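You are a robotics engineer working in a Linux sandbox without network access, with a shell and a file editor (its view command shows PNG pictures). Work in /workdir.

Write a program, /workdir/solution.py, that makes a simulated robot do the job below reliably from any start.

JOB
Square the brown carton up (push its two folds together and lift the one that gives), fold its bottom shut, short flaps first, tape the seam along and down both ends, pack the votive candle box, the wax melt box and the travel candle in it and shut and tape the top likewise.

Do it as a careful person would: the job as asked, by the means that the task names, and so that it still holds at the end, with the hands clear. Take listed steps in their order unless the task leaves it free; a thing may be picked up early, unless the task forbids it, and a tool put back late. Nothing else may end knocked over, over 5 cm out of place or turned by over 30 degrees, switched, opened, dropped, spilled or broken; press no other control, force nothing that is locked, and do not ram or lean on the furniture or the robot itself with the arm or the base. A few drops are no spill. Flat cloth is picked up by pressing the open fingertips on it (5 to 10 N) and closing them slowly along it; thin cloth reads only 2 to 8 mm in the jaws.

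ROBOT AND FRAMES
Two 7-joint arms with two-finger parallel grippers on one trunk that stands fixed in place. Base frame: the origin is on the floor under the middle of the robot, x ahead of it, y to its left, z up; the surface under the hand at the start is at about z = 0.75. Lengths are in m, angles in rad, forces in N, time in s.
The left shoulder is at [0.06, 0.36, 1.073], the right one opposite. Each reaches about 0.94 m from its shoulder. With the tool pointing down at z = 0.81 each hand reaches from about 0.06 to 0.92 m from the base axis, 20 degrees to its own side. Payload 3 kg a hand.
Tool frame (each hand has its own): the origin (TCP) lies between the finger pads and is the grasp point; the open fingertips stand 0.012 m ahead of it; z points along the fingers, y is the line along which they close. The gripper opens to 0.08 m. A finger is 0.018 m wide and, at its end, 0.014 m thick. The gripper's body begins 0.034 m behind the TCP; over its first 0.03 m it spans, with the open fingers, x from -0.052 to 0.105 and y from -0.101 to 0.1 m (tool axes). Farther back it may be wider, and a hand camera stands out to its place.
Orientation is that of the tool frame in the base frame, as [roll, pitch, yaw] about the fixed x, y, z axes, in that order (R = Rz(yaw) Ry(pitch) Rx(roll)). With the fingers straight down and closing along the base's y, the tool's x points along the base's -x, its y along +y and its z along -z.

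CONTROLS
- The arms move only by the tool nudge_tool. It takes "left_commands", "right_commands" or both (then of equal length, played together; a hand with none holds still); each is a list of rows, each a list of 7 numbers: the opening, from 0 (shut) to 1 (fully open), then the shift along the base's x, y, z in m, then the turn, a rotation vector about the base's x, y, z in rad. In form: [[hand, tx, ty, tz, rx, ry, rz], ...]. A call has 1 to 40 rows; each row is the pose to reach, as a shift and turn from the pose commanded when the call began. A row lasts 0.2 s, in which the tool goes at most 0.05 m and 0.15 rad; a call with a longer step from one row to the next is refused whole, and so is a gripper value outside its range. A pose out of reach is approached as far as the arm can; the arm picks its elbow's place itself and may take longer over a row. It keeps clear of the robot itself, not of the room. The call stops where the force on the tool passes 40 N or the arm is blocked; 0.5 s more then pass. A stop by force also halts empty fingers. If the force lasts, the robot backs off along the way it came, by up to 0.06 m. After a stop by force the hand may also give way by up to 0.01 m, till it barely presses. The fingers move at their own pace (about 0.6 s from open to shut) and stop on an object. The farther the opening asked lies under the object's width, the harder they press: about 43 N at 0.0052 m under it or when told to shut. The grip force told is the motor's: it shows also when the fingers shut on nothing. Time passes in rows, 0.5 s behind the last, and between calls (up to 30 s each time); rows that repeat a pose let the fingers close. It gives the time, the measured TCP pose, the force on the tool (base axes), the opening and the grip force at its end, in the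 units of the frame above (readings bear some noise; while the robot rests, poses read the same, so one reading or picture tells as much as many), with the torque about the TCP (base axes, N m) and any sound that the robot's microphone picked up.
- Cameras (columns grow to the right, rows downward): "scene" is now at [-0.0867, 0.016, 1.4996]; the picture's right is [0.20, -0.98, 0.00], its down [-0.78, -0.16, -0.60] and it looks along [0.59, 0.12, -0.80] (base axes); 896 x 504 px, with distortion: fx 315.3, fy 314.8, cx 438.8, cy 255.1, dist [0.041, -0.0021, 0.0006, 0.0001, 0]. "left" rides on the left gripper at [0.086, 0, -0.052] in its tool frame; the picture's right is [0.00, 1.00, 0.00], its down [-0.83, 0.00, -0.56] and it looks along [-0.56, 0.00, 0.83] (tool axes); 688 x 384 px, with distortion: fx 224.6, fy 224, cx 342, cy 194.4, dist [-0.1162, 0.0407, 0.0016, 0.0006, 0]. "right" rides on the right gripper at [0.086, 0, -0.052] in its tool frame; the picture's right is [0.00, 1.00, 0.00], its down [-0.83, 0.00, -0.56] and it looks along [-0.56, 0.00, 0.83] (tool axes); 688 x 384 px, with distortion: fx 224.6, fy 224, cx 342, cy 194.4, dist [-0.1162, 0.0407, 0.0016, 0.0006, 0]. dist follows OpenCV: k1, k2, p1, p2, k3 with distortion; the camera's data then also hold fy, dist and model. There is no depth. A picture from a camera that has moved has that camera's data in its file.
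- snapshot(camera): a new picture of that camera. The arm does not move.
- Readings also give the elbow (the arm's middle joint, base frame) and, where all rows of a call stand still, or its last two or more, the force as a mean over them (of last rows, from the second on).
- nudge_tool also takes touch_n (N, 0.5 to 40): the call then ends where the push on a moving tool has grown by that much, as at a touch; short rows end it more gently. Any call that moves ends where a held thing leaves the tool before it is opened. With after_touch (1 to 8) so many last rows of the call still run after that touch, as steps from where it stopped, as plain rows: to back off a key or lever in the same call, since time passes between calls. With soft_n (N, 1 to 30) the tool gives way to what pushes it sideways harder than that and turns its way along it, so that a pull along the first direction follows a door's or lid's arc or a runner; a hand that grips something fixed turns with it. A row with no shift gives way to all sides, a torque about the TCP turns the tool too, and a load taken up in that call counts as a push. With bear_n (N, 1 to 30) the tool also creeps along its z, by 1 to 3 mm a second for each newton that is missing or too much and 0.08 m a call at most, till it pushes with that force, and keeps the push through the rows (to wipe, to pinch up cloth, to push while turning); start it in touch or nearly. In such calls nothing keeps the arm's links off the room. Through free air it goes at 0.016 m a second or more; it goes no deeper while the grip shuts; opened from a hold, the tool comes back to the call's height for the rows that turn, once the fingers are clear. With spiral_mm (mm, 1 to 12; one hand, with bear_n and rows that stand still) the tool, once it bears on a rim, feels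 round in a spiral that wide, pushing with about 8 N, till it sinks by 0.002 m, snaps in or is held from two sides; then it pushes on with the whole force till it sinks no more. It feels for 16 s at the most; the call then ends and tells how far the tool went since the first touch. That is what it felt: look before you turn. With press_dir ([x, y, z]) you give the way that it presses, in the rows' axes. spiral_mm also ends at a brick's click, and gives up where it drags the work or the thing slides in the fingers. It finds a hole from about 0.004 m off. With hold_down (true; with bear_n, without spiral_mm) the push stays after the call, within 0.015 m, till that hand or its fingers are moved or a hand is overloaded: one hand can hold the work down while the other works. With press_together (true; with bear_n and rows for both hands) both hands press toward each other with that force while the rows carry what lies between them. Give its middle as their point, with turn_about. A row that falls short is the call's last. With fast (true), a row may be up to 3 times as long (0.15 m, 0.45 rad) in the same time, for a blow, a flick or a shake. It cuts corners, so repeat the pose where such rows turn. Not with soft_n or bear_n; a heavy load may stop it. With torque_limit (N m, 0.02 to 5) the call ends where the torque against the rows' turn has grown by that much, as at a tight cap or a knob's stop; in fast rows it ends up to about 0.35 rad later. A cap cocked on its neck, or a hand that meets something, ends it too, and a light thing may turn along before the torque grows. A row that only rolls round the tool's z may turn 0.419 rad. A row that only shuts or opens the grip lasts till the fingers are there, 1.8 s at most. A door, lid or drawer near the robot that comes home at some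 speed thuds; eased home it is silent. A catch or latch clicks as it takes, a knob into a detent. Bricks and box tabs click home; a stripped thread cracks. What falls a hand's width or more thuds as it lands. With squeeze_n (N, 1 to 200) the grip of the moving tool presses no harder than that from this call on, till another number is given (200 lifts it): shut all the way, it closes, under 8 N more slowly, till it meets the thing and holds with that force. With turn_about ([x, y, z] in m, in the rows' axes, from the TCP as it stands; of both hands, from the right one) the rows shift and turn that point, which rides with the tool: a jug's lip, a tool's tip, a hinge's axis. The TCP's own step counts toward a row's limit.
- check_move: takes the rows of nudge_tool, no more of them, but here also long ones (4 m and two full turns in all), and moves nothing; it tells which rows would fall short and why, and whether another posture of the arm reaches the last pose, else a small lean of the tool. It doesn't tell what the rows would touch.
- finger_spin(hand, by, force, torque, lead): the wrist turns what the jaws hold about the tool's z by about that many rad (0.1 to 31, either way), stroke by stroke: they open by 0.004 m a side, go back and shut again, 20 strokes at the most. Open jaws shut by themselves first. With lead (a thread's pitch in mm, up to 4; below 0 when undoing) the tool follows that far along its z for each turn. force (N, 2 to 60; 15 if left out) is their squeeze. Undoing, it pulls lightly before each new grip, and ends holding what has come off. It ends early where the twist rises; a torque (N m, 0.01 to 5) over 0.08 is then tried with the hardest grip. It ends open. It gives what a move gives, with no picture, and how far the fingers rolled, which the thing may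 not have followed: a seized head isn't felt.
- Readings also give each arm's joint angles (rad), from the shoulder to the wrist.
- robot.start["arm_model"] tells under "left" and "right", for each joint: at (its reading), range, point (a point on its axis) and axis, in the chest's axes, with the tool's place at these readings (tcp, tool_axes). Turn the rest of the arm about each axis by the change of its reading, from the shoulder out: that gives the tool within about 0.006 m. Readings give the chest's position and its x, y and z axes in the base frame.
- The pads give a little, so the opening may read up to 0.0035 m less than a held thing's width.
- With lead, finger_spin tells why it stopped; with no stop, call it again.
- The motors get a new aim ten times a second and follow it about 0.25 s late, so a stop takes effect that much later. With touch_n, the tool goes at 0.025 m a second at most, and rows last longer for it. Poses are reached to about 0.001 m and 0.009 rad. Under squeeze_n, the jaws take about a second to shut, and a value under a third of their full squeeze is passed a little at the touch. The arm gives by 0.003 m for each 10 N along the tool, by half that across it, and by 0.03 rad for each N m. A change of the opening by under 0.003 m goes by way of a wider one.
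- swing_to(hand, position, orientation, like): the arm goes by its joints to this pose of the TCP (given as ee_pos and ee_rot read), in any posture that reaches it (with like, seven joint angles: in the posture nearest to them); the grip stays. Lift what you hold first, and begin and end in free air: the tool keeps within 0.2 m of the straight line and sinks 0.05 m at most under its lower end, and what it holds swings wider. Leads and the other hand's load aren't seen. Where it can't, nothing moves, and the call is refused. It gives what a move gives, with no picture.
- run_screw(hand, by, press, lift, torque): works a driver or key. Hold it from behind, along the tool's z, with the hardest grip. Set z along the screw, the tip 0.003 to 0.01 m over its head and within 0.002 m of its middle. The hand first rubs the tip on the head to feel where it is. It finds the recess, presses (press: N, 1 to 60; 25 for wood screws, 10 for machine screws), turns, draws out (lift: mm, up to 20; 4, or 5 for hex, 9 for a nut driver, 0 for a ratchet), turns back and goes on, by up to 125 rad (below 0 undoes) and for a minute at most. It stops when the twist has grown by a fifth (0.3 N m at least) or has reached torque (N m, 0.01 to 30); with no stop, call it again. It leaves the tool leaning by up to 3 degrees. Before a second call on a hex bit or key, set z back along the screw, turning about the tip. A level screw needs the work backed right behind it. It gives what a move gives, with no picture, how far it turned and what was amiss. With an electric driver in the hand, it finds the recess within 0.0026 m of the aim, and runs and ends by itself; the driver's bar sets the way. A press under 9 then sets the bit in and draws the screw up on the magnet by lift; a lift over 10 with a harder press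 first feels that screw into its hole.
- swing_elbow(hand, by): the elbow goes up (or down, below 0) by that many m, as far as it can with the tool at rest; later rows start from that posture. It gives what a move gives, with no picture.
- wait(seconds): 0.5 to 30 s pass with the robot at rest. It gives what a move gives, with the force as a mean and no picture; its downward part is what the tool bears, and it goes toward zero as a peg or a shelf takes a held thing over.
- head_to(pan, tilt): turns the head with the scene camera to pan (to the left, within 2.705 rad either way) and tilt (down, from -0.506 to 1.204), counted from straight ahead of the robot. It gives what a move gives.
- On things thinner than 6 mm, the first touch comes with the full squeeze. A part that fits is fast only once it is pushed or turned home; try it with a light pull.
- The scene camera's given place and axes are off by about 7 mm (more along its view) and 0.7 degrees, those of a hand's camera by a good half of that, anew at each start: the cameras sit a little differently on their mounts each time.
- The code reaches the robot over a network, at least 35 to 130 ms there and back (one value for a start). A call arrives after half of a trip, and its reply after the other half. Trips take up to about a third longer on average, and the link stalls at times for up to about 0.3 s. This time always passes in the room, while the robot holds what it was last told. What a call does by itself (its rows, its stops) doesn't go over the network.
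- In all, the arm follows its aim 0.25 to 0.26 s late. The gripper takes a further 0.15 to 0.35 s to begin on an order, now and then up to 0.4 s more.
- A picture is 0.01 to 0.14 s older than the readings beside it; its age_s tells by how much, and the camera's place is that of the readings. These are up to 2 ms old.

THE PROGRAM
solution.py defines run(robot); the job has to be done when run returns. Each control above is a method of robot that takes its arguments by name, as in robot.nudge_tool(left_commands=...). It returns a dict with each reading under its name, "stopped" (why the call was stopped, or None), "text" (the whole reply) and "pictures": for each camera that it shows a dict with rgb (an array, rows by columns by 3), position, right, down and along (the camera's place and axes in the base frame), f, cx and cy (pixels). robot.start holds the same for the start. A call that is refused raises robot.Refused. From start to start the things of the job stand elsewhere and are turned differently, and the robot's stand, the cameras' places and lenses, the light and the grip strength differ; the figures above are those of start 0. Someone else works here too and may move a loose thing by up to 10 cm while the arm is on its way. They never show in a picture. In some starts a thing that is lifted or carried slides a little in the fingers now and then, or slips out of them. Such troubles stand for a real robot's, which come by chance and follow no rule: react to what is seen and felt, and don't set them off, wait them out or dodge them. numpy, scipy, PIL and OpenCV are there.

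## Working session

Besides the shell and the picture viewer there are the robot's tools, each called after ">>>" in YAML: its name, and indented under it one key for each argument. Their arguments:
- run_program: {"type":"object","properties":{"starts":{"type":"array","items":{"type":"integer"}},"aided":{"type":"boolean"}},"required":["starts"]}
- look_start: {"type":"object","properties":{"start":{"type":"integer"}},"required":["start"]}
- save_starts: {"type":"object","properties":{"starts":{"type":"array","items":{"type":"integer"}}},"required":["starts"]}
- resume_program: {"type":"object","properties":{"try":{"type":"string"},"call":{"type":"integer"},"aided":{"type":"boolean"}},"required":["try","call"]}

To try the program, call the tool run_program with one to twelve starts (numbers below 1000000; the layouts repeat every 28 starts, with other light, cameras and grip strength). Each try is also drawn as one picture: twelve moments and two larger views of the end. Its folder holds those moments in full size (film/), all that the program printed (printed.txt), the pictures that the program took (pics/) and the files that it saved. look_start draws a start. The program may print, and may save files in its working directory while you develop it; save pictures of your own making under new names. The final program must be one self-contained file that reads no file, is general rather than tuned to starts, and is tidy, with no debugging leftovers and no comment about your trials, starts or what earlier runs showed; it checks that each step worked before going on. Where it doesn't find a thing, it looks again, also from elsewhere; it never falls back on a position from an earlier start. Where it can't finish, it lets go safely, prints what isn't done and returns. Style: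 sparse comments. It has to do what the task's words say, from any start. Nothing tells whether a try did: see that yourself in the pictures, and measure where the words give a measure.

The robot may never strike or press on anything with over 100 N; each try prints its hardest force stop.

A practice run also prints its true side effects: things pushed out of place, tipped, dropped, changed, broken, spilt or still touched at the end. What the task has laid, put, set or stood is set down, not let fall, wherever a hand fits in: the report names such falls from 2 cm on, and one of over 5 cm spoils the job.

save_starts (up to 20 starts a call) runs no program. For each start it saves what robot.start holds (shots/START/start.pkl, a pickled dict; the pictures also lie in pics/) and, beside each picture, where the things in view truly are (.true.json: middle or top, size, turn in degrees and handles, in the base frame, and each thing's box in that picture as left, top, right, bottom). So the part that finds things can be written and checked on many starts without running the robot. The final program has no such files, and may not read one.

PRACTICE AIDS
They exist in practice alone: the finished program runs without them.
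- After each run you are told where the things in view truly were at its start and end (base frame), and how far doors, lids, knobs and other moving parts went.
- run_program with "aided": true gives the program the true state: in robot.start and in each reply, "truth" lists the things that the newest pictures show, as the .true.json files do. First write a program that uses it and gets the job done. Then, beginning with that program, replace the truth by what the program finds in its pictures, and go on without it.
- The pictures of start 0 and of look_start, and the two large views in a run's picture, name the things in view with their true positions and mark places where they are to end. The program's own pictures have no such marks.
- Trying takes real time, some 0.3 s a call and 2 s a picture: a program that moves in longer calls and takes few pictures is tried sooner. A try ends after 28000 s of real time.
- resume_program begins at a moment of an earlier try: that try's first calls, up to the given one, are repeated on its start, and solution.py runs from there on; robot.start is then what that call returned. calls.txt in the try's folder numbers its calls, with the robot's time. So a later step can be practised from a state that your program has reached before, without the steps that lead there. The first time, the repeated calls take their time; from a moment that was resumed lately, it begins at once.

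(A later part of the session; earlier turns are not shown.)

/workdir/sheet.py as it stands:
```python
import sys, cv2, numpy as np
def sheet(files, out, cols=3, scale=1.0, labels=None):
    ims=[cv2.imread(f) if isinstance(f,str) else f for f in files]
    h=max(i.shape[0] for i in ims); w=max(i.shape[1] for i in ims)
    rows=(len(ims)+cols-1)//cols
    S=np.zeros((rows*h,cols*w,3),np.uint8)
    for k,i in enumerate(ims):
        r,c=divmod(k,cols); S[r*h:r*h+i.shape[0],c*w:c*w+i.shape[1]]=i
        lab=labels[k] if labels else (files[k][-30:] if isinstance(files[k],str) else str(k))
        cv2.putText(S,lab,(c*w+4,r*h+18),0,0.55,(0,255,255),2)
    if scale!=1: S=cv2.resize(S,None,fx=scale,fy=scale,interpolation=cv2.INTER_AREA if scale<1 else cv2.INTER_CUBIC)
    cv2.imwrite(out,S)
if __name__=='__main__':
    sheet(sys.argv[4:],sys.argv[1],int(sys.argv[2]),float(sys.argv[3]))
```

```bash
cd /workdir && cat src/j_job.py
```

```text
class Job:
    def __init__(self, robot):
        self.rig = Rig(robot)
        self.eyes = Eyes(self.rig)
        self.planner = self.site = self.turning = self.needed = self.gun_home = None
        self.creased, self.cut, self.taped, self.packed = set(), set(), set(), set()
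        self.outcomes, self.failures, self.shifted = [], Counter(), False

    def work(self):
        for _ in range(120):
            step = self.next_step()
            if not step:
                break
            checkpoint(self, step.__name__)  # DEV
            try:
                step()
            except Exception as trouble:
                print(f'Trouble in {step.__name__}: {trouble}')
                note_end(self)  # DEV
                self.failures[step.__name__] += 1
                self.let_go()
                if self.failures[step.__name__] > 5:
                    break
                if isinstance(trouble, Unreachable) and self.needed is not None:
                    self.needed = None
                    self.planner.spurned += [self.site, self.turning] * (self.failures[step.__name__] > 1)
                if self.eyes.sight and step != self.review:
                    self.outcomes.append(self.eyes.sight)
        self.withdraw()

    def next_step(self):
        """What is to be done next, going by what was last seen."""
        if not self.planner:
            return self.survey
        if self.rig.load['right']:
            return self.lay_gun
        if self.outcomes:
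            return self.review
        if self.gun_home or self.eyes.overturned():
            return self.recover_gun
        if 'upright' in self.taped:
            return None
        if self.needed is None:
            return self.plan
        stance, f, (*longs, _, _) = self.eyes.sight
        if stance == 'flat':
            return self.square
        if min(longs) > -28 and self.planner.hindering(self.needed):
            return self.clear
        if stance not in RIM or stance in self.taped:
            return self.tip
        off = f.facing(self.site.yaw).off(self.site, 0.2)
        if np.abs(longs).max() < 18 and not self.packed and off > 0.03 + 0.02 * self.failures['carry']:
            return self.carry
        if stance == 'upright' and len(self.packed) < len(GOODS):
            return self.pack if max(longs) < -28 else self.spread_longs
        if min(longs) < -22:
            return self.raise_longs
        if not self.shifted and off > (0.008 if self.failures['seal'] else 0.03) and self.planner.cramped(f):
            return self.shift
        return self.seal if stance in self.creased else self.crease_shorts

    def withdraw(self):
        """Lays down what is still held and takes the hands clear."""
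        rig = self.rig
        if rig.load['right']:
            with suppress(Failed):
                self.lay_gun()
        if rig.load['right']:
            rig.move({'right': [rig.shifted('right', -0.5 * EZ)]}, step=0.02, touch_n=3)
            rig.set_grip('right', 0.7)
        self.let_go()

    def undone(self):
        sealed = [stance for stance in self.taped if self.failures[stance] < 3]
        parts = {'squaring the carton up': self.eyes.sight and self.eyes.sight.stance != 'flat',
                 'shutting and taping the bottom': 'inverted' in sealed,
                 **{f'packing the {name}': name in self.packed for name in GOODS},
                 'shutting and taping the top': 'upright' in sealed, 'putting the tape gun back': not self.gun_home}
        return [part for part, done in parts.items() if not done]

    def let_go(self):
        """Frees the hands after a mishap and draws them up; the gun is kept until it can be laid down."""
        rig, table, paths = self.rig, self.eyes.table, {}
        rig.spare_walls({side: [rig.aimed[side]] for side in SIDES})
        rig.wait()
        for side in SIDES:
            if rig.load[side] and not rig.holds(side):
                rig.load[side] = ()
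                self.eyes.lose('tape gun', side)
            if not rig.load[side] and rig.grip[side] < 0.05 and rig.width(side) > 0.0015:
                rig.set_grip(side, min(1.0, rig.width(side) / 0.08 + 0.25))
            p, R = rig.aimed[side]
            back = p + (0.015 * EZ if rig.load[side] else -0.02 * R[:, 2])
            out = back + 0.02 * EZ + (from_window(table, back) if table else 0)
            paths[side] = [(back, R), (out, R), (vec(*out[:2], max(out[2], TABLE + 0.3 + 0.12 * bool(rig.load[side]))), R)]
        if rig.move(paths, step=0.02):
            for side in SIDES:
                top = paths[side][2]
                rig.move({side: [raised(top, rig.aimed[side][0][2] - top[0][2]), top]}, step=0.02)

    def survey(self):
        self.eyes.survey()
        self.planner = Planner(self.rig, self.eyes.table)

    def plan(self):
        planner = self.planner
        self.site, closing = planner.work_site()
        self.turning, turning = planner.turning_site(self.site, planner.hindering(closing))
        self.needed = np.vstack([closing, turning, swept(gun_ways(self.eyes.at['tape gun']))])
        print('site', self.site, 'turning', self.turning)  # DEV

    def review(self):
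        """Sees what has become of the carton, and finds what has slipped out of a hand."""
        eyes = self.eyes
        eyes.see_carton(self.outcomes, self.failures['review'])
        stance, f, flaps = eyes.sight
        if stance in self.cut and min(flaps[:2]) > 75:
            if eyes.see_tape():
                self.taped.add(stance)
            else:
                print('The tape does not run along the seam and down both ends.')
                self.failures[stance] += 1
                if self.failures[stance] > 2:
                    self.taped.add(stance)
        for name in eyes.models:
            if name not in self.rig.room and name not in self.packed:
                eyes.locate(name)
                if name in GOODS and stance == 'upright' and (np.abs(f.local(eyes.at[name].o)[:2]) < (HALF_LONG, HALF_WIDE)).all():
                    self.packed.add(name)
                    del self.rig.room[name]
        if self.gun_home and not eyes.overturned() and eyes.at['tape gun'].off(self.gun_home) < 0.025:
            self.gun_home = None
        self.outcomes, self.cut = [], set()

    def clear(self, more=()):
        """Puts goods that are in the way aside."""
        needed = np.vstack([self.needed, *more])
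        for _ in range(6):
            names = self.planner.hindering(needed)
            if not names:
                return
            self.park(names[0], needed)
        raise Failed('the goods could not be put out of the way')

    def lay_flat(self):
        """Clears the way and slides the flat carton to where it can be squared."""
        eyes, planner, goal = self.eyes, self.planner, None
        for _ in range(7):
            if goal is None:
                goal, balls = planner.squaring_site(eyes.carton, (self.turning, self.site), planner.hindering(self.needed))
                print('flat', eyes.carton, 'to', goal)  # DEV
                self.clear([balls])
                for name in GOODS:
                    if not self.failures['square'] and planner.cut_off(name, eyes.at[name], self.site):
                        self.park(name, np.vstack([self.needed, balls]))
                eyes.see_carton([eyes.sight])
            flat = eyes.carton
            off = flat.off(goal, FOLD)
            if off < 0.03 and min(self.rig.choose(Squaring(flat).ways(side))[0] for side in SIDES) > 0.05:
                return
            route = planner.drag_route(flat, goal) if off > 0.004 else None
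            if route is None or planner.hindering(carried(LYING, route[len(route) // 3:])):
                goal = None
            else:
                self.drag(strokes_of(route)[0])
        raise Failed('the flat carton could not be laid ready')

    def drag(self, stroke):
        ways = self.planner.drag_hands(stroke, ('carton',))[1]
        self.rig.enter_both(ways[:1], ways[1:])
        self.eyes.check_carton(*SIDES)
        self.slide(ways, 4)
        self.eyes.see_carton([Sight('flat', stroke[-1])])

    def slide(self, ways, force):
        rig = self.rig
        rig.go({way.side: [raised(way.poses[1], 0.004)] for way in ways}, step=0.005, touch_n=15)
        gone = rig.bear({way.side: -EZ for way in ways}, force, 0.016)
        rig.go({way.side: [raised(pose, 0.004 - gone[way.side]) for pose in way.poses[2:-1]] for way in ways}, step=0.012)
        state(rig, 'dragged')  # DEV
        rig.go({way.side: [raised(way.poses[-2], 0.01), way.poses[-1]] for way in ways}, step=0.03)

    def square(self):
        self.lay_flat()
        rig, f = self.rig, self.eyes.carton
        moves = Squaring(f)
        lean = rig.enter_both(*map(moves.ways, SIDES))[0].style
        self.eyes.check_carton(*SIDES)
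        rig.go({side: [raised(moves.beside(side, 0.008), 0.025)] for side in SIDES}, step=0.03)
        rig.go({side: [moves.beside(side, 0.008), moves.beside(side, 0.0)] for side in SIDES}, step=0.005)
        rig.bear({side: -OUT[side] * f.y for side in SIDES}, 21, 0.025)
        left, right = (rig.pose(side) for side in SIDES)
        moves.gives = f.local(right[0] + right[1] @ vec(0, -0.04, TIP))[1]
        moves.long = f.local(left[0])[1] - 0.009 - moves.gives - 0.14
        moves.pushed = {side: OUT[side] * (rig.pose(side)[0] - rig.aimed[side][0]) @ f.y for side in SIDES}
        state(rig, f'pushed {moves.gives:.4f} {moves.long:.4f}')  # DEV
        if abs(moves.long - 0.2) > 0.008:
            raise Failed('the hands did not meet the two folds')
        self.outcomes = [Sight('tube', f.moved(0, 0.005))]
        for first, last in ((2, 25), (25, 60), (60, 85)):
            rig.go({side: [moves.opening(side, a, lean) for a in arc(first, last, 3)[1:]] for side in SIDES}, step=0.008)
            state(rig, f'opened {last}')  # DEV
        rig.bear({'right': -EZ}, 19, 0.012)
        state(rig, 'borne')  # DEV
        rig.go({'left': [rig.shifted('left', f.y * 0.02 + EZ * 0.01), rig.shifted('left', f.y * 0.07 + EZ * 0.14)]}, step=0.03)

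        def round_from(pose, first, angle, by=0.0):
            chord = vec(0, np.cos(first * DEG) - np.cos(angle * DEG), np.sin(angle * DEG) - np.sin(first * DEG))
            return pose[0] + 0.14 * f.R @ chord + by, pose[1]

        # The folds are pushed well past square, since they spring back.
        rig.go({'right': [round_from(rig.aimed['right'], 81.5, a) for a in arc(84, 134, 3)]}, step=0.01)
        rig.wait(2)
        state(rig, 'creased')  # DEV
        easing = [round_from(rig.pose('right'), 135, a,
                             np.interp(a, [100, 135], [0.007, 0]) * EZ - np.interp(a, [100, 120], [0.005, 0]) * f.y)
                  for a in arc(132, 82, 3)]
        rig.go({'right': easing + [(easing[-1][0] - f.y * 0.03 + EZ * 0.03, easing[-1][1])]}, step=0.01)

    def tip(self):
        stance, f, _ = sight = self.eyes.sight
        end = self.planner.landing(f, (self.turning, self.site)) if stance == 'tube' else self.turning
        tipped = Sight(TIPPED[stance], end.moved(yaw=np.pi / 2 * (stance == 'tube')))
        self.clasp(Tipping(stance, f, end), [tipped, sight._replace(frame=end)])

    def shift(self):
        sight, self.shifted = self.eyes.sight, True
        self.clasp(Shifting(sight.stance, sight.frame, self.site), [sight._replace(frame=self.site)])

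    def clasp(self, moves, outcomes):
        rig, f = self.rig, moves.start
        style = {way.side: way.style for way in rig.enter_both(*map(moves.ways, SIDES))}
        self.eyes.check_carton(*SIDES)

        def poses(*at):
            return {side: [moves.pose(side, style[side], *where) for where in at] for side in SIDES}

        rig.go(poses((0, 0.014, 0.02), (0, 0.012), (0, 0.003)), step=0.02)
        gap = 0.003
        for _ in range(8):
            push = np.mean([OUT[side] * rig.force(side) @ f.y for side in SIDES])
            if push > 6.5:
                break
            gap -= min(0.003, (9 - push) * GIVE)
            rig.go(poses((0, gap)), step=0.003)
        else:
            raise Failed('the hands did not meet the carton')
        state(rig, f'clasped {gap:.4f} {list(style.values())}')  # DEV
        self.outcomes = outcomes
        rig.go({side: moves.carry(side, style[side], gap) for side in SIDES}, step=0.015, angle=0.08)
        rig.go(poses((1, gap)), step=0.003)
        state(rig, 'set down')  # DEV
        rig.go(poses((1, gap + 0.003), (1, 0.012)), step=0.005)
        rig.go(poses((1, 0.03, 0.09)))

    def carry(self):
        rig, sight = self.rig, self.eyes.sight
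        way = rig.enter(pinch_ways(sight.frame, self.site, RIM[sight.stance]))
        side = way.side
        self.eyes.check_carton(side)
        rig.go({side: way.poses[1:2]}, step=0.02)
        rig.set_grip(side, 0)
        state(rig, f'pinched {side} {rig.width(side):.4f}')  # DEV
        if rig.width(side) < 0.001:
            raise Failed('the fingers missed the flap')
        self.outcomes = [sight._replace(frame=self.site)]
        rig.go({side: way.poses[2:-2]}, step=0.012, angle=0.08)
        rig.go({side: way.poses[-2:-1]}, step=0.004)
        rig.set_grip(side, 0.5)
        rig.go({side: [raised(rig.aimed[side], 0.055)]})

    def folding(self):
        stance, f, flaps = self.eyes.sight
        return Folding(f, RIM[stance], flaps)

    def crease_shorts(self):
        """Folds both short flaps in, past level, since they spring back."""
        rig, sight, folding = self.rig, self.eyes.sight, self.folding()
        side, crease = rig.enter(folding.short_ways()).side, 106 if sight.stance == 'inverted' else 103
        self.eyes.check_carton(side)
        self.outcomes = [sight._replace(flaps=(*sight.flaps[:2], 50, 50))]
        for end in (1, -1):
            def at(angle, force=None):
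                return folding.short(side, end, angle, force)
            rig.go({side: [raised(at(0, 0), 0.02), at(0, -9)]}, step=0.03)
            rig.go({side: [at(0)]}, step=0.002)
            state(rig, 'on short')  # DEV
            rig.go({side: [at(a) for a in arc(0, crease)]}, step=0.01)
            state(rig, 'short')  # DEV
            rig.go({side: [at(a, 0) for a in arc(crease, 60, 12)] + [raised(at(60, 0), 0.055)]})
        self.creased.add(sight.stance)

    def shut_right(self, folding):
        """Folds the right flap over the short ones, which the left hand keeps down, and holds it shut."""
        rig, f, start = self.rig, folding.f, folding.start['right']
        if start < 25:
            lean = rig.enter(folding.hold_ways()).style
            self.eyes.check_carton('left')
            rig.go({'left': [folding.hold(lean, 0.052)]}, step=0.02)
            rig.go({'left': [folding.hold(lean)]}, step=0.004)
            state(rig, 'held')  # DEV
        rig.enter(folding.right_ways(), beside=start < 25)
        rig.go({'right': [folding.right(start, -9)]}, step=0.01)
        rig.go({'right': [folding.right(a) for a in arc(start, max(45, start))]}, step=0.005)
< truncated lines 308-321 >
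...f = self.eyes.see_held([self.eyes.sight._replace(flaps=(start, 90, 90, 90))], 'left')
        if f.off(folding.f, 0.06) > 0.012:
            folding.f = f
            style = rig.enter(folding.left_ways(), beside=True).style
        rig.go({'left': [folding.left(style, start, -9)]}, step=0.01)
        rig.go({'left': [folding.left(style, a) for a in arc(start, max(62, start))]}, step=0.005)
        state(rig, 'left 62')  # DEV
        if rig.force('left')[2] < 1.2 and start < 40:
            raise Failed('the left flap slipped off the fingertips')
        rig.go({'left': [folding.left(style, a) for a in arc(max(62, start), 90)] + [(*folding.left(style, 90), 0.22)] * 3}, step=0.005)
        rig.go({'left': [folding.left(style, 90, 20)], 'right': [rig.shifted('right', 0.008 * EZ)]}, step=0.002)
        rig.go({'right': [rig.shifted('right', 0.016 * EZ), rig.shifted('right', 0.12 * EZ - 0.1 * f.y)]})
        state(rig, 'seam held')  # DEV
        if rig.force('left')[2] < 3:
            raise Failed('the left hand is not on the seam')

    def seal(self):
        sight, folding, self.shifted = self.eyes.sight, self.folding(), False
        self.outcomes = [sight._replace(flaps=(left, right, 50, 50)) for left, right in ((45, 45), (sight.flaps[0], 45))]
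        self.shut_right(folding)
        self.shut_left(folding)
        self.outcomes = [guess._replace(frame=self.eyes.carton) for guess in [sight._replace(flaps=(90, 90, 90, 90))] + self.outcomes]
        folding.f = self.eyes.see_held(self.outcomes, 'right')
        self.rig.room['carton'] = [Block(folding.f, both(0.13), both(0.095), (0, folding.rim + 0.02))]
        self.tape(folding, self.bring_gun(folding))
        self.cut.add(sight.stance)

    def bring_gun(self, folding):
        """Brings the gun behind the carton; if it has slid in the hand on the way, it is gripped anew."""
        rig, moves = self.rig, Taping(folding.f, folding.rim)
        if rig.choose(moves.ways(), enough=0)[0] < 0:
            raise Unreachable('the tape gun cannot be led over the carton')
        for _ in range(5):
            gripped = self.take_gun(moves.ways())
            way = rig.enter(moves.ways(), beside=True)
            if not rig.holds('right'):
                raise Failed('the tape gun slipped out')
            seen = self.eyes.gun_in_hand()
            if seen is not None and (np.abs([[1, 0], [0, 1], [1, moves.reach]] @ (seen - gripped)) < (0.007, 7 * DEG, 0.011)).all():
                return Rolling(rig, moves, *way.style)
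            self.lay_gun(True)
        raise Failed('the tape gun keeps sliding in the hand')

    def take_gun(self, onward=()):
        """Grips the handle right at the roll, where the head's weight turns it least; tells how it lies in the hand."""
        rig, eyes, ignore = self.rig, self.eyes, ('tape gun', 'carton')
        for _ in range(6):
            ways = gun_ways(eyes.at['tape gun'], onward)
            rig.enter(ways if rig.choose(ways, ignore)[0] > 0.15 else gun_ways(eyes.at['tape gun']), ignore, bool(onward))
            if eyes.locate('tape gun', eyes.look('right', 'scene'), ('right',)) > 0.012:
                continue
            if eyes.overturned():
                raise Failed('the tape gun lies on its wrong side')
            f = eyes.at['tape gun']
            self.gun_home, behind = self.gun_home or f, gun_grip(f.moved(-0.006))
            rig.go({'right': [raised(behind, 0.035)]}, step=0.03)
            if not rig.move({'right': [raised(behind, 0.002)]}, step=0.01, touch_n=5):
                rig.go({'right': [gun_grip(f.moved(0.001))]}, step=0.004)
                rig.set_grip('right', 0)
                gripped = eyes.gun_in_hand()
                if abs(rig.width('right') - 0.022) < 0.004:
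                    rig.move({'right': gun_lift(f.moved(0.001))}, 0.008, 0.05)
                    rig.wait()
                    state(rig, f'gun {rig.width("right"):.4f} {rig.now["right_grip_force"]}')  # DEV
                    if rig.holds('right'):
                        rig.load['right'] = (GUN_BALLS,)
                        del rig.room['tape gun']
                        return np.zeros(2) if gripped is None else gripped
                rig.set_grip('right', 0.7)
            rig.go({'right': [rig.shifted('right', EZ * 0.05), raised(behind, 0.2)]})
            eyes.locate('tape gun', eyes.look('right', 'scene'), ('right',))
        raise Failed('the tape gun could not be gripped')

    def recover_gun(self):
        """One step toward having the gun in hand again after it has slipped out."""
        rig, eyes, f = self.rig, self.eyes, self.eyes.at['tape gun']
        self.gun_home = self.gun_home or f
        slide = gun_topple(f) if eyes.models['tape gun'] is ON_EDGE else self.planner.gun_slide(f, eyes.overturned(), self.gun_home)
        if slide:
            print('slide gun', f, slide[1], slide[0][0].side)  # DEV
            way = rig.enter(slide[0], ('tape gun',))
            if eyes.locate('tape gun', eyes.look(way.side, 'scene')) > 0.012:
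                return
            self.slide([way], 7)
            eyes.at['tape gun'] = slide[1]
        elif eyes.overturned():
            self.turn_gun_over()
        else:
            return self.take_gun()
        del rig.room['tape gun']
        self.outcomes = [eyes.sight]

    def turn_gun_over(self):
        rig, eyes = self.rig, self.eyes
        way = rig.enter(Overturning(eyes.at['tape gun']).ways(), ('tape gun',))
        side = way.side
        if eyes.locate('tape gun', eyes.look(side, 'scene')) > 0.012 or eyes.models['tape gun'] is not OVERTURNED:
            return
        moves = Overturning(eyes.at['tape gun'])
        grip, *lift = moves.lift(way.style[0])
        rig.go({side: [raised(grip, 0.04)]}, step=0.03)
        rig.go({side: [grip]}, step=0.005, touch_n=5)
        rig.set_grip(side, 0, squeeze_n=16)
        state(rig, f'butt {side} {rig.width(side):.4f} {rig.now[side + "_grip_force"]} {np.round(way.style, 2)}')  # DEV
        rig.move({side: lift}, step=0.012)
        rig.set_grip(side, 0, squeeze_n=200)
        state(rig, f'hangs {rig.width(side):.4f} {rig.now[side + "_grip_force"]} {rig.torque(side)}'); eyes.look('scene')  # DEV
        if rig.holds(side):
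            rig.move({side: moves.spin(*way.style)}, step=0.02, angle=0.1)
            state(rig, f'over {rig.width(side):.4f} {rig.torque(side)}')  # DEV
        if rig.holds(side):
            rig.move({side: [rig.shifted(side, -0.07 * EZ)]}, step=0.002, touch_n=4)
            state(rig, f'touch {rig.width(side):.4f} {rig.aimed[side][0]}')  # DEV
            rig.move({side: moves.lay(rig.aimed[side])}, step=0.01, touch_n=15)
            state(rig, f'laid {rig.width(side):.4f} {rig.aimed[side][0]}')  # DEV
        rig.set_grip(side, 0.7)
        rig.go({side: [rig.shifted(side, 0.13 * EZ)]}, step=0.02)

    def lay_gun(self, beside=False):
        rig, eyes = self.rig, self.eyes
        homes = [self.gun_home.moved(x, y) for x, y in ((0, 0), (0, 0.018), (0, -0.018), (-0.018, 0))]
        ways = [Way('right', [raised(gun_lift(home)[-1], 0.03), raised(gun_grip(home), 0.03)], 0.0, home, [GUN_BALLS]) for home in homes]
        home = rig.enter(ways, (), beside).style
        seen = eyes.gun_in_hand()
        held = (0, 0) if seen is None else (max(0, seen[0]), seen[1])
        rig.move({'right': [raised(gun_grip(home, tilt, held), 0.005) for tilt in arc(33, 0)]}, 0.005, 0.06, touch_n=10)
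        if not rig.holds('right'):
            raise Failed('the tape gun slipped out')
        rig.bear({'right': -EZ}, 1.5, 0.03)
        rig.set_grip('right', 0.7)
        rig.load['right'] = ()
        eyes.note('tape gun', home)
        rig.go({'right': [raised(gun_grip(home.moved(-0.005)), 0.002), raised(gun_grip(home), 0.13)]}, step=0.005, touch_n=15)
        eyes.locate('tape gun', eyes.look('right', 'scene'), ('right',) if beside else SIDES)
        if eyes.at['tape gun'].off(self.gun_home) < 0.03:
            self.gun_home = None
        elif not beside:
            raise Failed('the tape gun is not back in its place')

    def tape(self, folding, rolling):
        """The left hand holds the seam ahead of the roller, and then the carton beside the tape."""
        rig, f = self.rig, folding.f
        rolling.up_far_end()
        state(rig, f'top {rolling.at} rips {rig.heard.count("rip")} {rolling.pitch} {rolling.near} reach {rolling.moves.reach:.4f}')  # DEV
        rolling.along(0.08, 0.06, 0.04, 0.02)
        rig.go({'left': [rig.shifted('left', EZ * 0.03)]}, step=0.006)
        rig.move({'left': [rig.shifted('left', f.R @ vec(-0.02, 0.1, 0.02))]})
        rig.enter(folding.pin_ways(), beside=True)
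        rig.go({'left': [folding.pin(0.004)]}, step=0.012)
        rig.bear({'left': -EZ}, 10, 0.016)
        rolling.along(0.0, -0.02, -0.035, -0.05, -0.065, -0.08, -0.095)
        rolling.down_near_end()
        state(rig, f'near wall {rolling.at} rips {rig.heard.count("rip")}')  # DEV
        rolling.cut()
        state(rig, f'cut {rolling.pitch}')  # DEV
        rig.go({'left': [folding.pin(0.05)]}, step=0.02)

    def spread_longs(self):
        rig, sight, folding = self.rig, self.eyes.sight, self.folding()
        rig.enter_both(*map(folding.spread_ways, SIDES))
        self.eyes.check_carton(*SIDES)
        self.outcomes = [sight._replace(flaps=SPREAD)]
        rig.go({side: [folding.wing(side, 0, -1, 0.01)] for side in SIDES}, step=0.015)
        rig.go({side: [folding.wing(side, a, -1) for a in arc(0, -95)] for side in SIDES}, step=0.01)
        rig.go({side: [folding.wing(side, a, -1) for a in arc(-95, -40, 12)] + [raised(folding.wing(side, -30, -1), 0.08)]
                for side in SIDES}, step=0.015)

    def raise_longs(self):
        rig, sight, folding = self.rig, self.eyes.sight, self.folding()
        rig.enter_both(*map(folding.raise_ways, SIDES))
        self.eyes.check_carton(*SIDES)
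        self.outcomes = [sight._replace(flaps=(-8, -8, 0, 0))]
        rig.go({side: [folding.wing(side, -55, 1, 0.02)] for side in SIDES}, step=0.02)
        rig.go({side: [folding.wing(side, a, 1) for a in arc(-55, -5)] for side in SIDES}, step=0.008)
        rig.move({side: [folding.wing(side, a, 1) for a in arc(-5, 16)] for side in SIDES}, step=0.005, touch_n=12)
        rig.go({side: [folding.wing(side, -5, 1, 0.02), raised(folding.wing(side, -5, 1, 0.025), 0.06)] for side in SIDES}, step=0.015)

    def pick(self, goods, ways_from):
        """Grips one of the goods after a last look at it."""
        rig, eyes, name = self.rig, self.eyes, goods.name
        for _ in range(5):
            way = rig.enter(ways_from(eyes.at[name]), (name, 'carton'))
            side = way.side
            if eyes.locate(name, eyes.look(side, 'scene')) > 0.012:
                continue
            path = goods.visit(eyes.at[name], way.style, 0.1)
            rig.go({side: path[:3]}, step=0.025)
            if not rig.move({side: path[3:]}, step=0.01, touch_n=4):
                rig.set_grip(side, 0)
                state(rig, f'picked {name} {rig.width(side):.4f} {way.side} {np.round(way.style, 1)}')  # DEV
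                if 0.02 < rig.width(side) < goods.wide + 0.008:
                    return way
                rig.set_grip(side, way.opening)
            rig.go({side: path[2::-1]}, step=0.025)
            eyes.locate(name, eyes.look(side, 'scene'))
        raise Failed(f'the {name} could not be gripped')

    def move_goods(self, goods, height, ways_from, put):
        """Picks one of the goods, lifts it to a height and has it put down; if that fails, it goes back to its place."""
        rig, way = self.rig, self.pick(goods, ways_from)
        side, start = way.side, self.eyes.at[goods.name]
        del rig.room[goods.name]
        try:
            rig.go({side: [raised(rig.aimed[side], 0.02)]}, step=0.01)
            rig.go({side: goods.visit(start, way.style, height)[2::-1]}, step=0.03)
            put(way)
        except Failed:
            self.eyes.lose(goods.name, side)
            if rig.holds(side):
                p, R = rig.aimed[side]
                rig.go({side: [(p + from_window(goods.table, p) + EZ * max(0, TABLE + height + 0.03 - p[2]), R)]})
                self.set_down(goods, way, start, height)
            raise

    def set_down(self, goods, way, place, height):
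        rig, side, path = self.rig, way.side, goods.setting(place, way.style, height)
        rig.go({side: path[:3]}, step=0.03)
        rig.move({side: [raised(path[3], -0.002)]}, step=0.004, touch_n=5)
        rig.set_grip(side, way.opening)
        self.eyes.note(goods.name, place)
        rig.go({side: goods.setting(place, way.style, 0.1)[2::-1]}, step=0.025)
        self.eyes.locate(goods.name, self.eyes.look(side, 'scene'))

    def park(self, name, needed):
        goods, height = Carrying(name, self.eyes.table), 0.08 if self.eyes.sight.stance == 'flat' else 0.21
        end = self.planner.parking(name, self.eyes.at[name], self.site, needed, height, self.eyes.sight)
        print('park', name, self.eyes.at[name], end)  # DEV
        self.move_goods(goods, height, lambda f: goods.moving_ways(f, end, height, self.eyes.sight),
                        lambda way: self.set_down(goods, way, end, height))

    def pack(self):
        rig, eyes, name = self.rig, self.eyes, next(name for name in GOODS if name not in self.packed)
        goods, carton = Carrying(name, eyes.table), eyes.carton
        over, put = goods.packing(carton)

        def lower(way):
            side = way.side
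            rig.go({side: [over]}, step=0.03)
            eyes.check_carton()
            rig.go({side: [raised(put, 0.04)]}, step=0.025)
            rig.go({side: [raised(put, 0.012)]}, step=0.007)
            for _ in range(4):
                above = rig.aimed[side][0][2] - put[0][2]
                if above > 0.0005 and rig.force(side)[2] < 20:
                    rig.go({side: [rig.shifted(side, -EZ * min(above, 0.004))]})
            state(rig, f'lowered {rig.pose(side)[0][2] - put[0][2]:.4f} {rig.width(side):.4f}')  # DEV
            rig.set_grip(side, (goods.wide + 0.012) / 0.08)
            rig.go({side: [over]}, step=0.025)
            inside = grid(carton, both(0.085), both(0.055), 0.005) + EZ * 0.05
            share = (eyes.view(side).shows(GOODS[name][0], inside) > 0).mean()
            print(f'  packed share {share:.2f}')  # DEV
            if share < 0.025:
                raise Failed(f'the {name} is not in the carton')
            self.packed.add(name)

        if rig.choose(goods.packing_ways(eyes.at[name], carton), (name, 'carton'))[0] < 0.2:
            self.park(name, carried(STANDING, [carton]))
        self.move_goods(goods, 0.2, lambda f: goods.packing_ways(f, carton), lower)
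        if len(self.packed) == len(GOODS):
            self.outcomes = [eyes.sight]


def run(robot):
    job = Job(robot)
    job.work()
    if job.undone():
        print('Not done:', ', '.join(job.undone()))
```

```bash
cd /workdir && python ver.py 085
```

```text
(no output)
```

View /workdir/v/a.png

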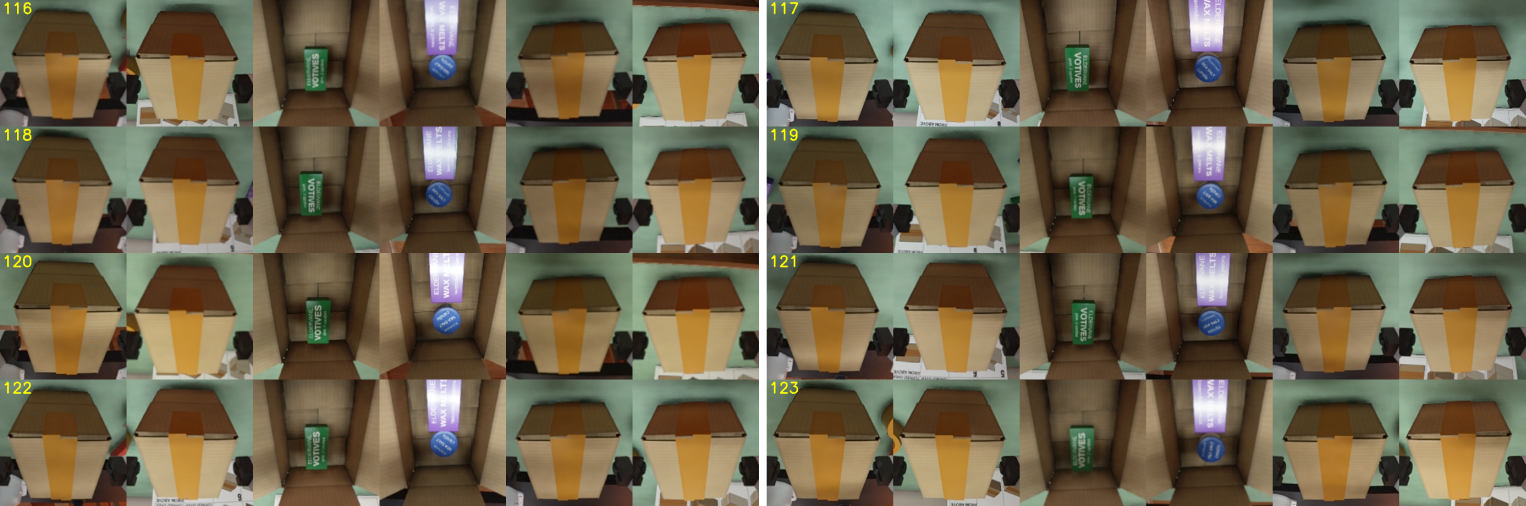

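View /workdir/runs/085_start120/film.png

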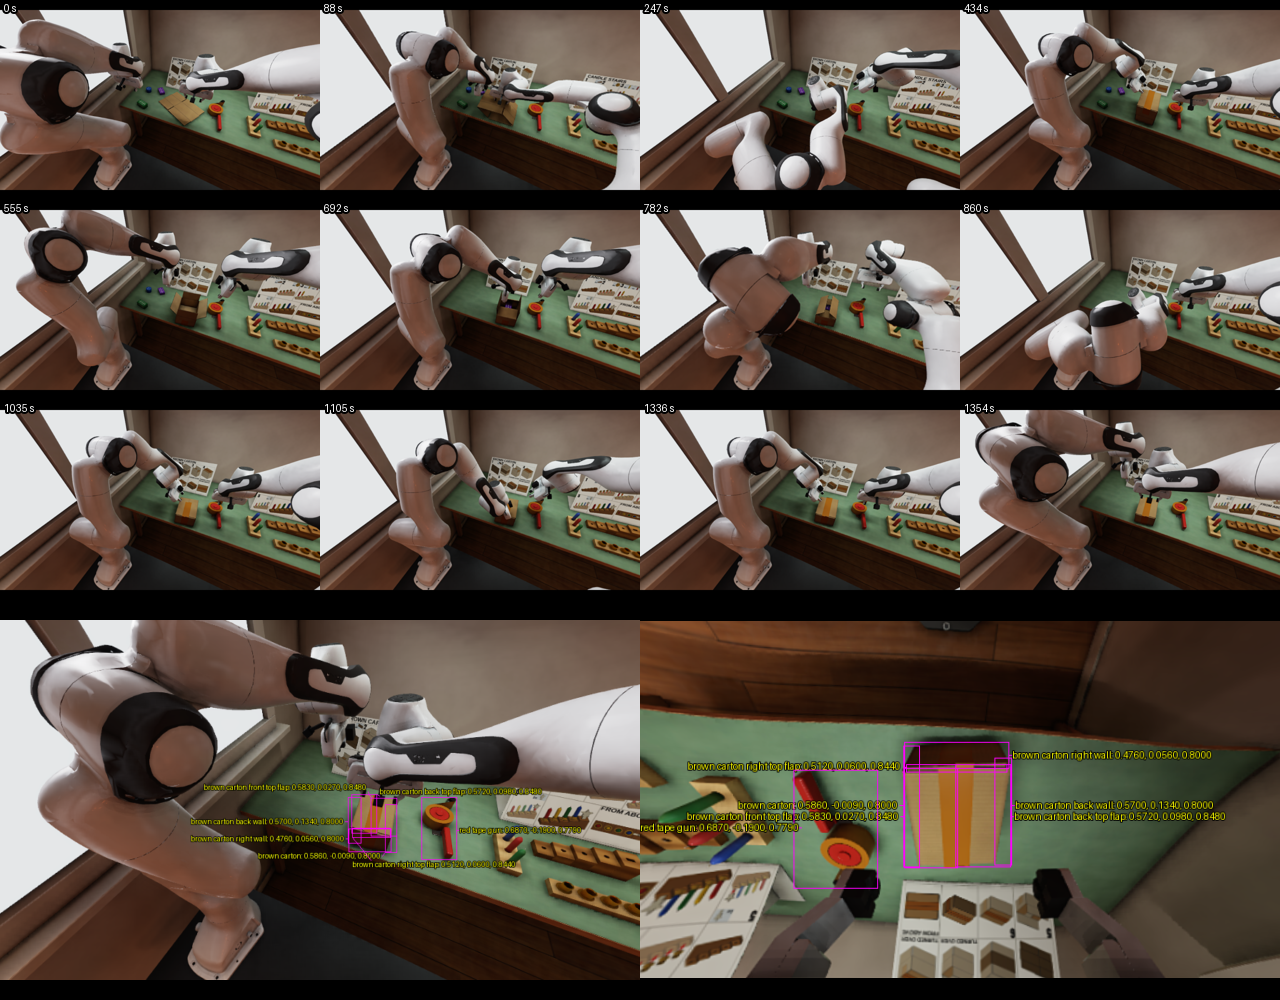

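```bash
cd /workdir && cat pp.py; head -5 runs/085_start121/calls.txt | cut -c1-300; cat src/h_eyes.py
```

```text
# pp.py TRY T0 T1 [camera]: pictures taken between two robot times
import sys,glob,json,re
t,a,b=sys.argv[1],float(sys.argv[2]),float(sys.argv[3]); cam=sys.argv[4:] 
snaps=[float(l.split()[1]) for l in open(f'runs/{t}/calls.txt') if 'snapshot' in l]
files=sorted((f for f in glob.glob(f'runs/{t}/pics/*.png') if not f.split('/')[-1].startswith('000_')),key=lambda f:int(f.split('/')[-1].split('_')[0]))
snaps=snaps[len(snaps)-len(files):]
print(*[f for f,s in zip(files,snaps) if a<=s<=b and (not cam or any(c in f.split('/')[-1] for c in cam))])
1 5.6 s nudge_tool
2 8.0 s snapshot
3 8.1 s snapshot
4 8.2 s snapshot
5 40.5 s nudge_tool

STANCE_SIZES = {'flat': (0.1185, FOLD, 0.013), 'tube': (0.1185, 0.104, 0.148), 'inverted': (0.106, 0.076, 0.238),
                'side': (0.1185, 0.076, 0.207), 'upright': (0.106, 0.076, 0.17)}


def carton_block(sight):
    x, y, z = STANCE_SIZES[sight.stance]
    if sight.stance in RIM:
        y = max(y, HALF_WIDE - FLAP * np.sin(min(sight.flaps[:2]) * DEG))
        z -= FLAP * (1 - np.cos(np.clip(min(sight.flaps), 0, 90) * DEG))
    return Block(sight.frame, both(x), both(y), (0, z))


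class Eyes:
    """Keeps track of where the things are, and tells the rig what stands in the room."""

    def __init__(self, rig):
        self.rig, self.cameras = rig, {name: Camera(name) for name in ('scene', *SIDES)}
        self.models = {'tape gun': GUN, **{name: goods_model(name) for name in GOODS}}
        self.at, self.views, self.leaflets, self.panels = {}, [], [], []
        self.table = self.places = self.sight = self.carton = self.alarm = None

    def view(self, name, picture=None, loads=True):
        rig, balls = self.rig, []
        for side in SIDES:
            at, radius = rig.body(Way(side, None, rig.width(side) / 0.08, None, rig.load[side] * loads), rig.joints(side))
            balls += list(zip(at, radius))[(len(LINKS) + len(HAND)) * (side == name):]
        if picture is None:
            reply = rig.robot.snapshot(camera=name)
            note_snap(rig, reply)  # DEV
            picture = reply['pictures'][name]
        return View(self.cameras[name], picture, balls)

    def look(self, *names):
        self.views = [self.view(name) for name in names or self.cameras]
        return self.views

    def look_at(self, f):
        f = Frame(*f.o[:2], np.clip(wrap(f.yaw, np.pi / 2), -0.3, 0.3))
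        first, second = sorted(SIDES, key=lambda side: OUT[side] * f.local(self.rig.aimed[side][0])[1])
        for side in first, second:
            with suppress(Unreachable):
                self.rig.enter(look_ways(f, side), (), beside=side == second)
        return self.look()

    def note(self, name, frame):
        self.at[name], self.rig.room[name] = frame, blocks_of(name, frame, self.overturned())
        note_thing(self.rig, name, frame)  # DEV

    def overturned(self):
        return self.models['tape gun'] is not GUN

    def lose(self, name, side):
        """A thing that has left a hand is to be sought under it."""
        self.at[name] = Frame(*self.rig.aimed[side][0][:2], self.at[name].yaw)

    def note_carton(self, sight, values=None):
        self.sight, self.carton, self.rig.room['carton'] = sight, sight.frame, [carton_block(sight)]
        model = carton_model(sight.stance, sight.flaps)
        self.panels = model.placed([*self.carton.o[:2], self.carton.yaw, *(model.values if values is None else values)])
        if sight.stance != 'flat':
            self.panels[:1] = self.panels[0][[[0, 1, 2, 3], [4, 5, 6, 7], [0, 1, 4, 5], [2, 3, 6, 7]]]

    def recognise(self, name, views, frames_for, found=0.3, agree=0.0):
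        """The frame at which a thing's outline fits best, if it fits well enough; the gun may have fallen on any side."""
        models, least = ((GUN, OVERTURNED, ON_EDGE), 25) if name == 'tape gun' and name in self.at else ((self.models[name],), 12)
        fits = [(Fit(views, [model], [frame]), model) for model in models for frame in frames_for(model)]
        for fit, model in fits: note_fit({id(OVERTURNED): 'over', id(ON_EDGE): 'edge'}.get(id(model), name), fit)  # DEV
        fits = [(fit, model) for fit, model in fits if fit.found > found and fit.agree > agree and fit.count > least]
        if fits:
            fit, self.models[name] = max(fits, key=lambda pair: pair[0].count * pair[0].agree * (1.2 if pair[1] is GUN else 1))
            return fit.frame

    def seek(self, name, views, places):
        """Looks for the gun or one of the goods among some places."""
        yaws = np.arange(0, 360, 12) if name == 'tape gun' else np.arange(0, 180, 20 if 'box' in name else 180)
        return self.recognise(name, views, lambda model: likely_places(views, model, places, yaws * DEG))

    def find_again(self, name, views):
        """Finds a thing where it was, or near by; what has fallen may have gone farther."""
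        last, reach = self.at[name], both(0.14 if name in self.rig.room else 0.28)
        return self.recognise(name, views, lambda model: [last], 0.55, 0.75) or self.seek(name, views, grid(last, reach, reach, 0.012))

    def locate(self, name, views=None, sides=SIDES):
        """Finds a thing anew, from other places if need be, and tells how far it is from where it was thought to be."""
        last = self.at.get(name)
        views = views or self.views
        frame = (last and self.find_again(name, views)) or self.seek(name, views, self.places)
        for spot in self.lookouts(last):
            if frame:
                break
            frame = self.seek(name, self.look_over(spot, sides), self.places)
        if not frame:
            raise Failed(f'the {name} is nowhere to be seen')
        self.note(name, frame if not last or name == 'tape gun' else frame.facing(last.yaw, np.pi if 'box' in name else 1e-6))
        return self.at[name].off(last, 0.04) if last else 1.0

    def lookouts(self, last):
        spots = [self.table.moved(x, y) for x, y in ((0.2, -0.2), (0.38, -0.25), (0.2, -0.5), (0.2, -0.8), (0.38, -0.75))]
        return [last] + sorted(spots, key=lambda spot: np.linalg.norm(spot.o - last.o)) if last else spots

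    def look_over(self, spot, sides=SIDES):
        """Pictures of a spot from the hand that reaches it better, and from the head."""
        def ways(side):
            toward = unit((self.rig.arm[side].shoulder - spot.o) * [1, 1, 0])
            return [Way(side, [(spot.o + toward * back + EZ * height, leaning(turn(EZ, by * DEG) @ toward, 0))], self.rig.grip[side])
                    for back, height in ((0.05, 0.3), (0.15, 0.33), (-0.04, 0.33)) for by in (0, 50, -50)]
        free = [side for side in sides[::1 if spot.o[1] > 0 else -1] if not self.rig.load[side]]
        try:
            return self.look(self.rig.enter([way for side in free for way in ways(side)], (), len(sides) < 2).side, 'scene')
        except Unreachable:
            return self.look()

    def note_table(self, views):
        self.table = find_table(views)
        self.places = grid(self.table, (0.02, 0.66), (-1.3, -0.03), 0.015)
        self.leaflets = find_leaflets(views, self.table)
        self.rig.room['walls'] = blocks_of('walls', self.table)
        self.rig.room['leaflets'] = [block for frame in self.leaflets for block in blocks_of('leaflet', frame)]

    def survey(self):
        """Finds the table and all that is on it, and sets the cameras right against each other."""
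        first = [self.view(name, picture) for name, picture in self.rig.robot.start['pictures'].items()]
        self.note_table(first)
        flat, mark = find_flat(first, self.places)
        middle = flat if mark > 0.4 else self.table.moved(0.22, -0.5)
        views = self.look_at(Frame(min(middle.o[0], 0.6), np.clip(middle.o[1], -0.3, 0.15), 0))
        flat, mark = find_flat(views, self.places)
        for spot in self.lookouts(None):
            if mark < 0.4:
                views = views + self.look_over(spot)
                flat, mark = find_flat(views, self.places)
        if mark < 0.4:
            raise Failed('the flat carton is nowhere to be seen')
        found = {name: self.seek(name, views, self.places) or self.seek(name, first, self.places) for name in self.models}
        found = {name: frame for name, frame in found.items() if frame}
        fit = Fit(first + views, [FLAT, *map(self.models.get, found)], [flat, *found.values()], list(self.cameras.values()), (16, 10, 6, 4))
        note_fit('all', fit)  # DEV
        for name, state in zip(found, fit.states[1:]):
            self.note(name, Frame(*state))
        self.note_carton(Sight('flat', fit.frame.moved(yaw=np.pi * (slot_side(views, fit.frame) < 0))))
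        note_box(self.rig, 'flat', self.carton, [])  # DEV
        self.note_table(first + views)
        for name in self.models:
            if name not in found:
                self.locate(name)
        self.rig.room['clutter'] = find_clutter(first + views, self.table, [corners_of(block) for block in self.rig.blocks(['walls'])])
        note_room(self)  # DEV

    def fit_carton(self, views, guess):
        model = carton_model(guess.stance, guess.flaps)
        fit = Fit(views, [model], [guess.frame])
        if fit.found < (0.6 if model is FLAT else 0.3) or fit.agree < 0.72:
            places = grid(guess.frame, both(0.14), both(0.14), 0.012)
            if model is FLAT:
                starts = [find_flat(views, places)[0].facing(guess.frame.yaw)]
            else:
                starts = [find(views, model, places, [guess.frame.yaw + by * DEG])[0] for by in (0, -20, 20, -45, 45)]
            fit = max([fit] + [Fit(views, [model], [start]) for start in starts], key=lambda fit: fit.count)
        note_fit(guess.stance, fit)  # DEV
        return fit

    def see_carton(self, guesses, misses=0):
        """Finds the carton anew, as the one of the guesses that fits best, and notices what else has been moved."""
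        self.rig.room['carton'] = [carton_block(guess) for guess in guesses]
        views = self.look_at(guesses[0].frame.moved(*0.06 * bool(misses) * vec(-np.sin(2 * misses), np.cos(2 * misses))))
        fit, guess = max(((self.fit_carton(views, guess), guess) for guess in guesses), key=lambda pair: pair[0].count * pair[0].agree)
        if fit.found < 0.25 or fit.agree < 0.6:
            raise Failed('the carton does not stand as it should')
        self.note_carton(Sight(guess.stance, fit.frame, tuple(fit.values[1:5] / DEG) or guess.flaps), fit.values)
        note_box(self.rig, guess.stance, self.carton, fit.values)  # DEV
        for name, model in self.models.items():
            last = self.at.get(name)
            if name in self.rig.room and vacant(views, model.placed([*last.o[:2], last.yaw]), 0.003) > 0.4:
                self.locate(name, views)

    def see_held(self, guesses, free):
        """Measures the carton, which should look like the first guess, while one hand holds flaps shut."""
        views = self.look('scene', free)
        fits = [Fit(views, [carton_model(guess.stance, guess.flaps)], [guess.frame]) for guess in guesses]
        for fit in fits: note_fit('shut', fit); print('   ', fit.frame, fit.doubt, (fit.values[:5] / DEG).round())  # DEV
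        if max(fit.count for fit in fits) > 1.2 * fits[0].count + 10:
            raise Failed('the flaps are not shut')
        if fits[0].agree > 0.7 and fits[0].doubt[:2].max() < 0.002:
            self.note_carton(guesses[0]._replace(frame=fits[0].frame), fits[0].values)
        else:
            self.note_carton(guesses[0])
        note_box(self.rig, guesses[0].stance, self.carton, fits[0].values)  # DEV
        return self.carton

    def check_carton(self, *cameras):
        """A last look before the hands close in; it sounds the alarm once for each place."""
        if not (self.alarm and self.alarm.off(self.carton) < 0.006):
            share = vacant(self.look('scene', *cameras), self.panels, 0.006)
            print(f'  vacant {share:.3f}')  # DEV
            if share > 0.03:
                self.alarm = self.carton
                raise Failed('the carton has been moved')

    def see_tape(self):
        """Tells if tape lies along the seam and down both ends, as far as the hands can look."""
        f, top = self.carton, RIM[self.sight.stance] + CARD / 2
        seam = [tape_shade(self.views, f, x, top) for x in np.linspace(-0.09, 0.09, 7)]
        tails = []
        for end in 1, -1:
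            with suppress(Unreachable):
                views = self.look(self.rig.enter(end_look_ways(f, top, end), ()).side)
                tails += [tape_shade(views, f, end * (HALF_LONG + CARD / 2), top - down) for down in (0.015, 0.03)]
                print('  tail', np.round([tape_shade(views, f, end * (HALF_LONG + CARD / 2), top - down) for down in np.arange(0.01, 0.08, 0.005)], 1))  # DEV
        print('  tape', np.round(seam, 2), np.round(tails, 2))  # DEV
        return min(seam + tails) > 0.2

    def gun_in_hand(self):
        """How deep the gun lies between the pads and how it is turned there; None if the hand's camera cannot tell."""
        view, tool = self.view('right', loads=False), self.rig.pose('right')
        guesses = [held_gun_model(tool, depth, pivot * DEG)
                   for depth, pivot in ((0, 0), (0, 7), (0, -5), (0.008, 0), (0.016, 0), (0.016, -10))]
        fits = [Fit([view], [guess], [HOME], reaches=(24, 12, 6, 4)) for guess in guesses]
        fit = max(fits, key=lambda fit: fit.count * (1.3 if fit is fits[0] else 1))
        print('  held', (fit.values[:3] * 1000).round(1), (fit.values[3:] / DEG).round(1), fit.count, round(fit.agree, 2))  # DEV
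        return fit.values[2:4] if fit.count > 45 and fit.agree > 0.65 else None
```

View /workdir/runs/085_start121/film.png

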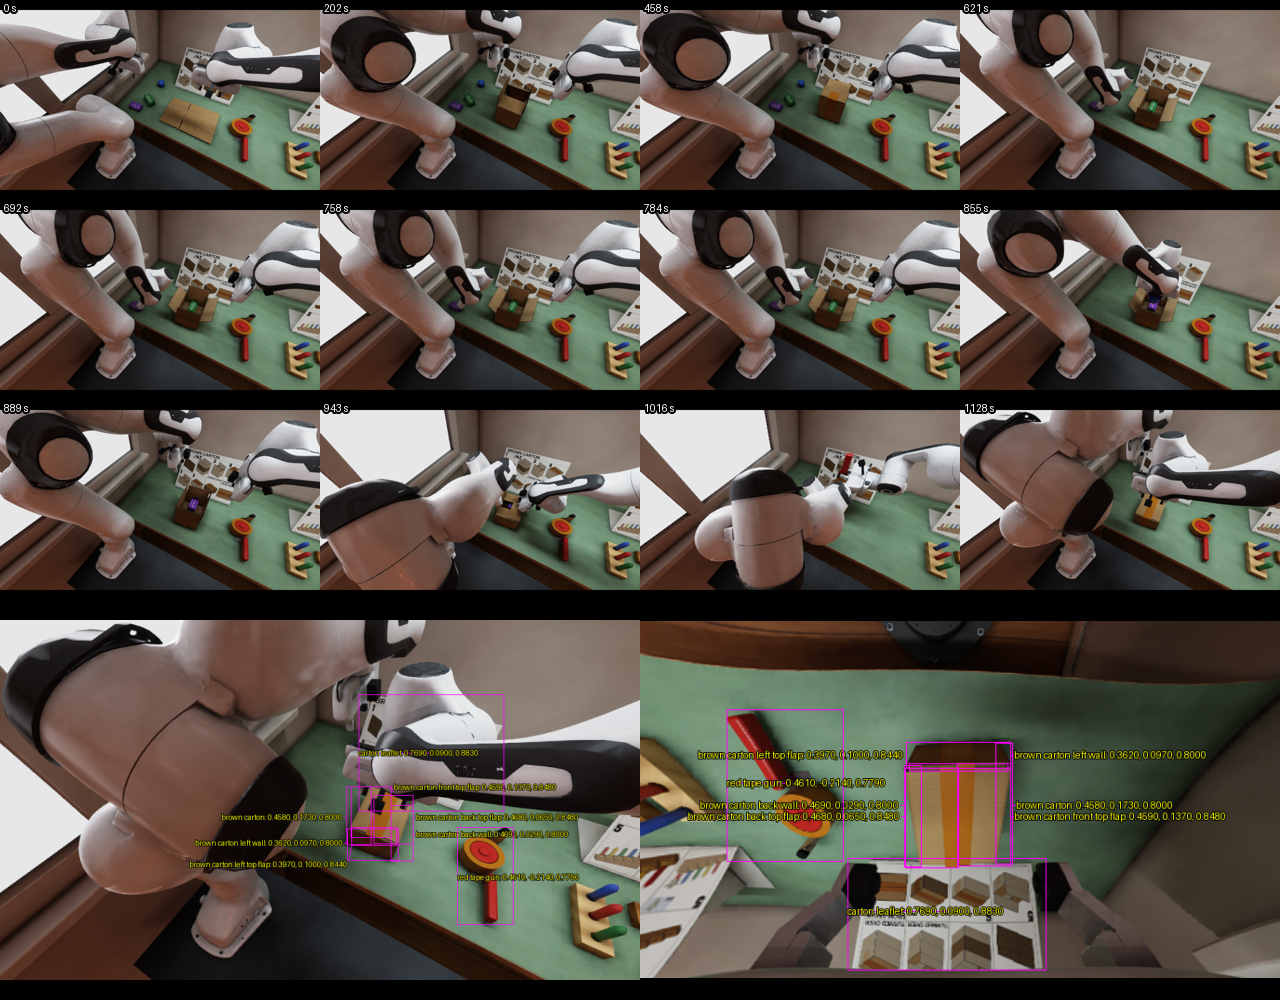

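```bash
cd /workdir && awk '$2>590 && $2<700' runs/085_start121/calls.txt | awk '{printf "%s:%s:%s ", $1,$2,substr($4,1,4)}'; echo; F=$(python pp.py 085_start121 600 840 left); echo $F | wc -w; python sheet.py v/a.png 4 0.55 $(echo $F | tr ' ' '\n' | awk 'NR<=8 || NR%4==0' | head -16)
```

```text
362:591.8:nudg 363:591.9:snap 364:591.9:snap 365:594.4:nudg 366:594.5:snap 367:594.5:snap 368:596.4:nudg 369:598.8:nudg 370:600.7:nudg 371:600.8:snap 372:600.9:snap 373:603.3:nudg 374:603.4:snap 375:603.5:snap 376:605.4:nudg 377:607.8:nudg 378:609.7:nudg 379:609.8:snap 380:609.8:snap 381:612.2:nudg 382:612.2:snap 383:612.3:snap 384:614.2:nudg 385:616.6:nudg 386:618.8:nudg 387:618.8:snap 388:618.9:snap 389:621.2:nudg 390:621.3:snap 391:621.4:snap 392:623.2:nudg 393:625.6:nudg 394:627.5:nudg 395:627.6:snap 396:627.6:snap 397:628.8:wait 398:631.3:nudg 399:633.2:nudg 400:635.4:nudg 401:635.4:snap 402:635.5:snap 403:635.6:snap 404:667.6:nudg 405:667.6:snap 406:667.7:snap 407:669.5:nudg 408:672.0:nudg 409:674.0:nudg 410:674.0:snap 411:674.1:snap 412:676.4:nudg 413:676.5:snap 414:676.6:snap 415:678.4:nudg 416:680.8:nudg 417:682.8:nudg 418:682.8:snap 419:682.9:snap 420:685.3:nudg 421:685.3:snap 422:685.4:snap 423:687.2:nudg 424:689.6:nudg 425:691.6:nudg 426:691.6:snap 427:691.7:snap 428:694.1:nudg 429:694.2:snap 430:694.2:snap 431:696.1:nudg 432:698.5:nudg 
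33
```

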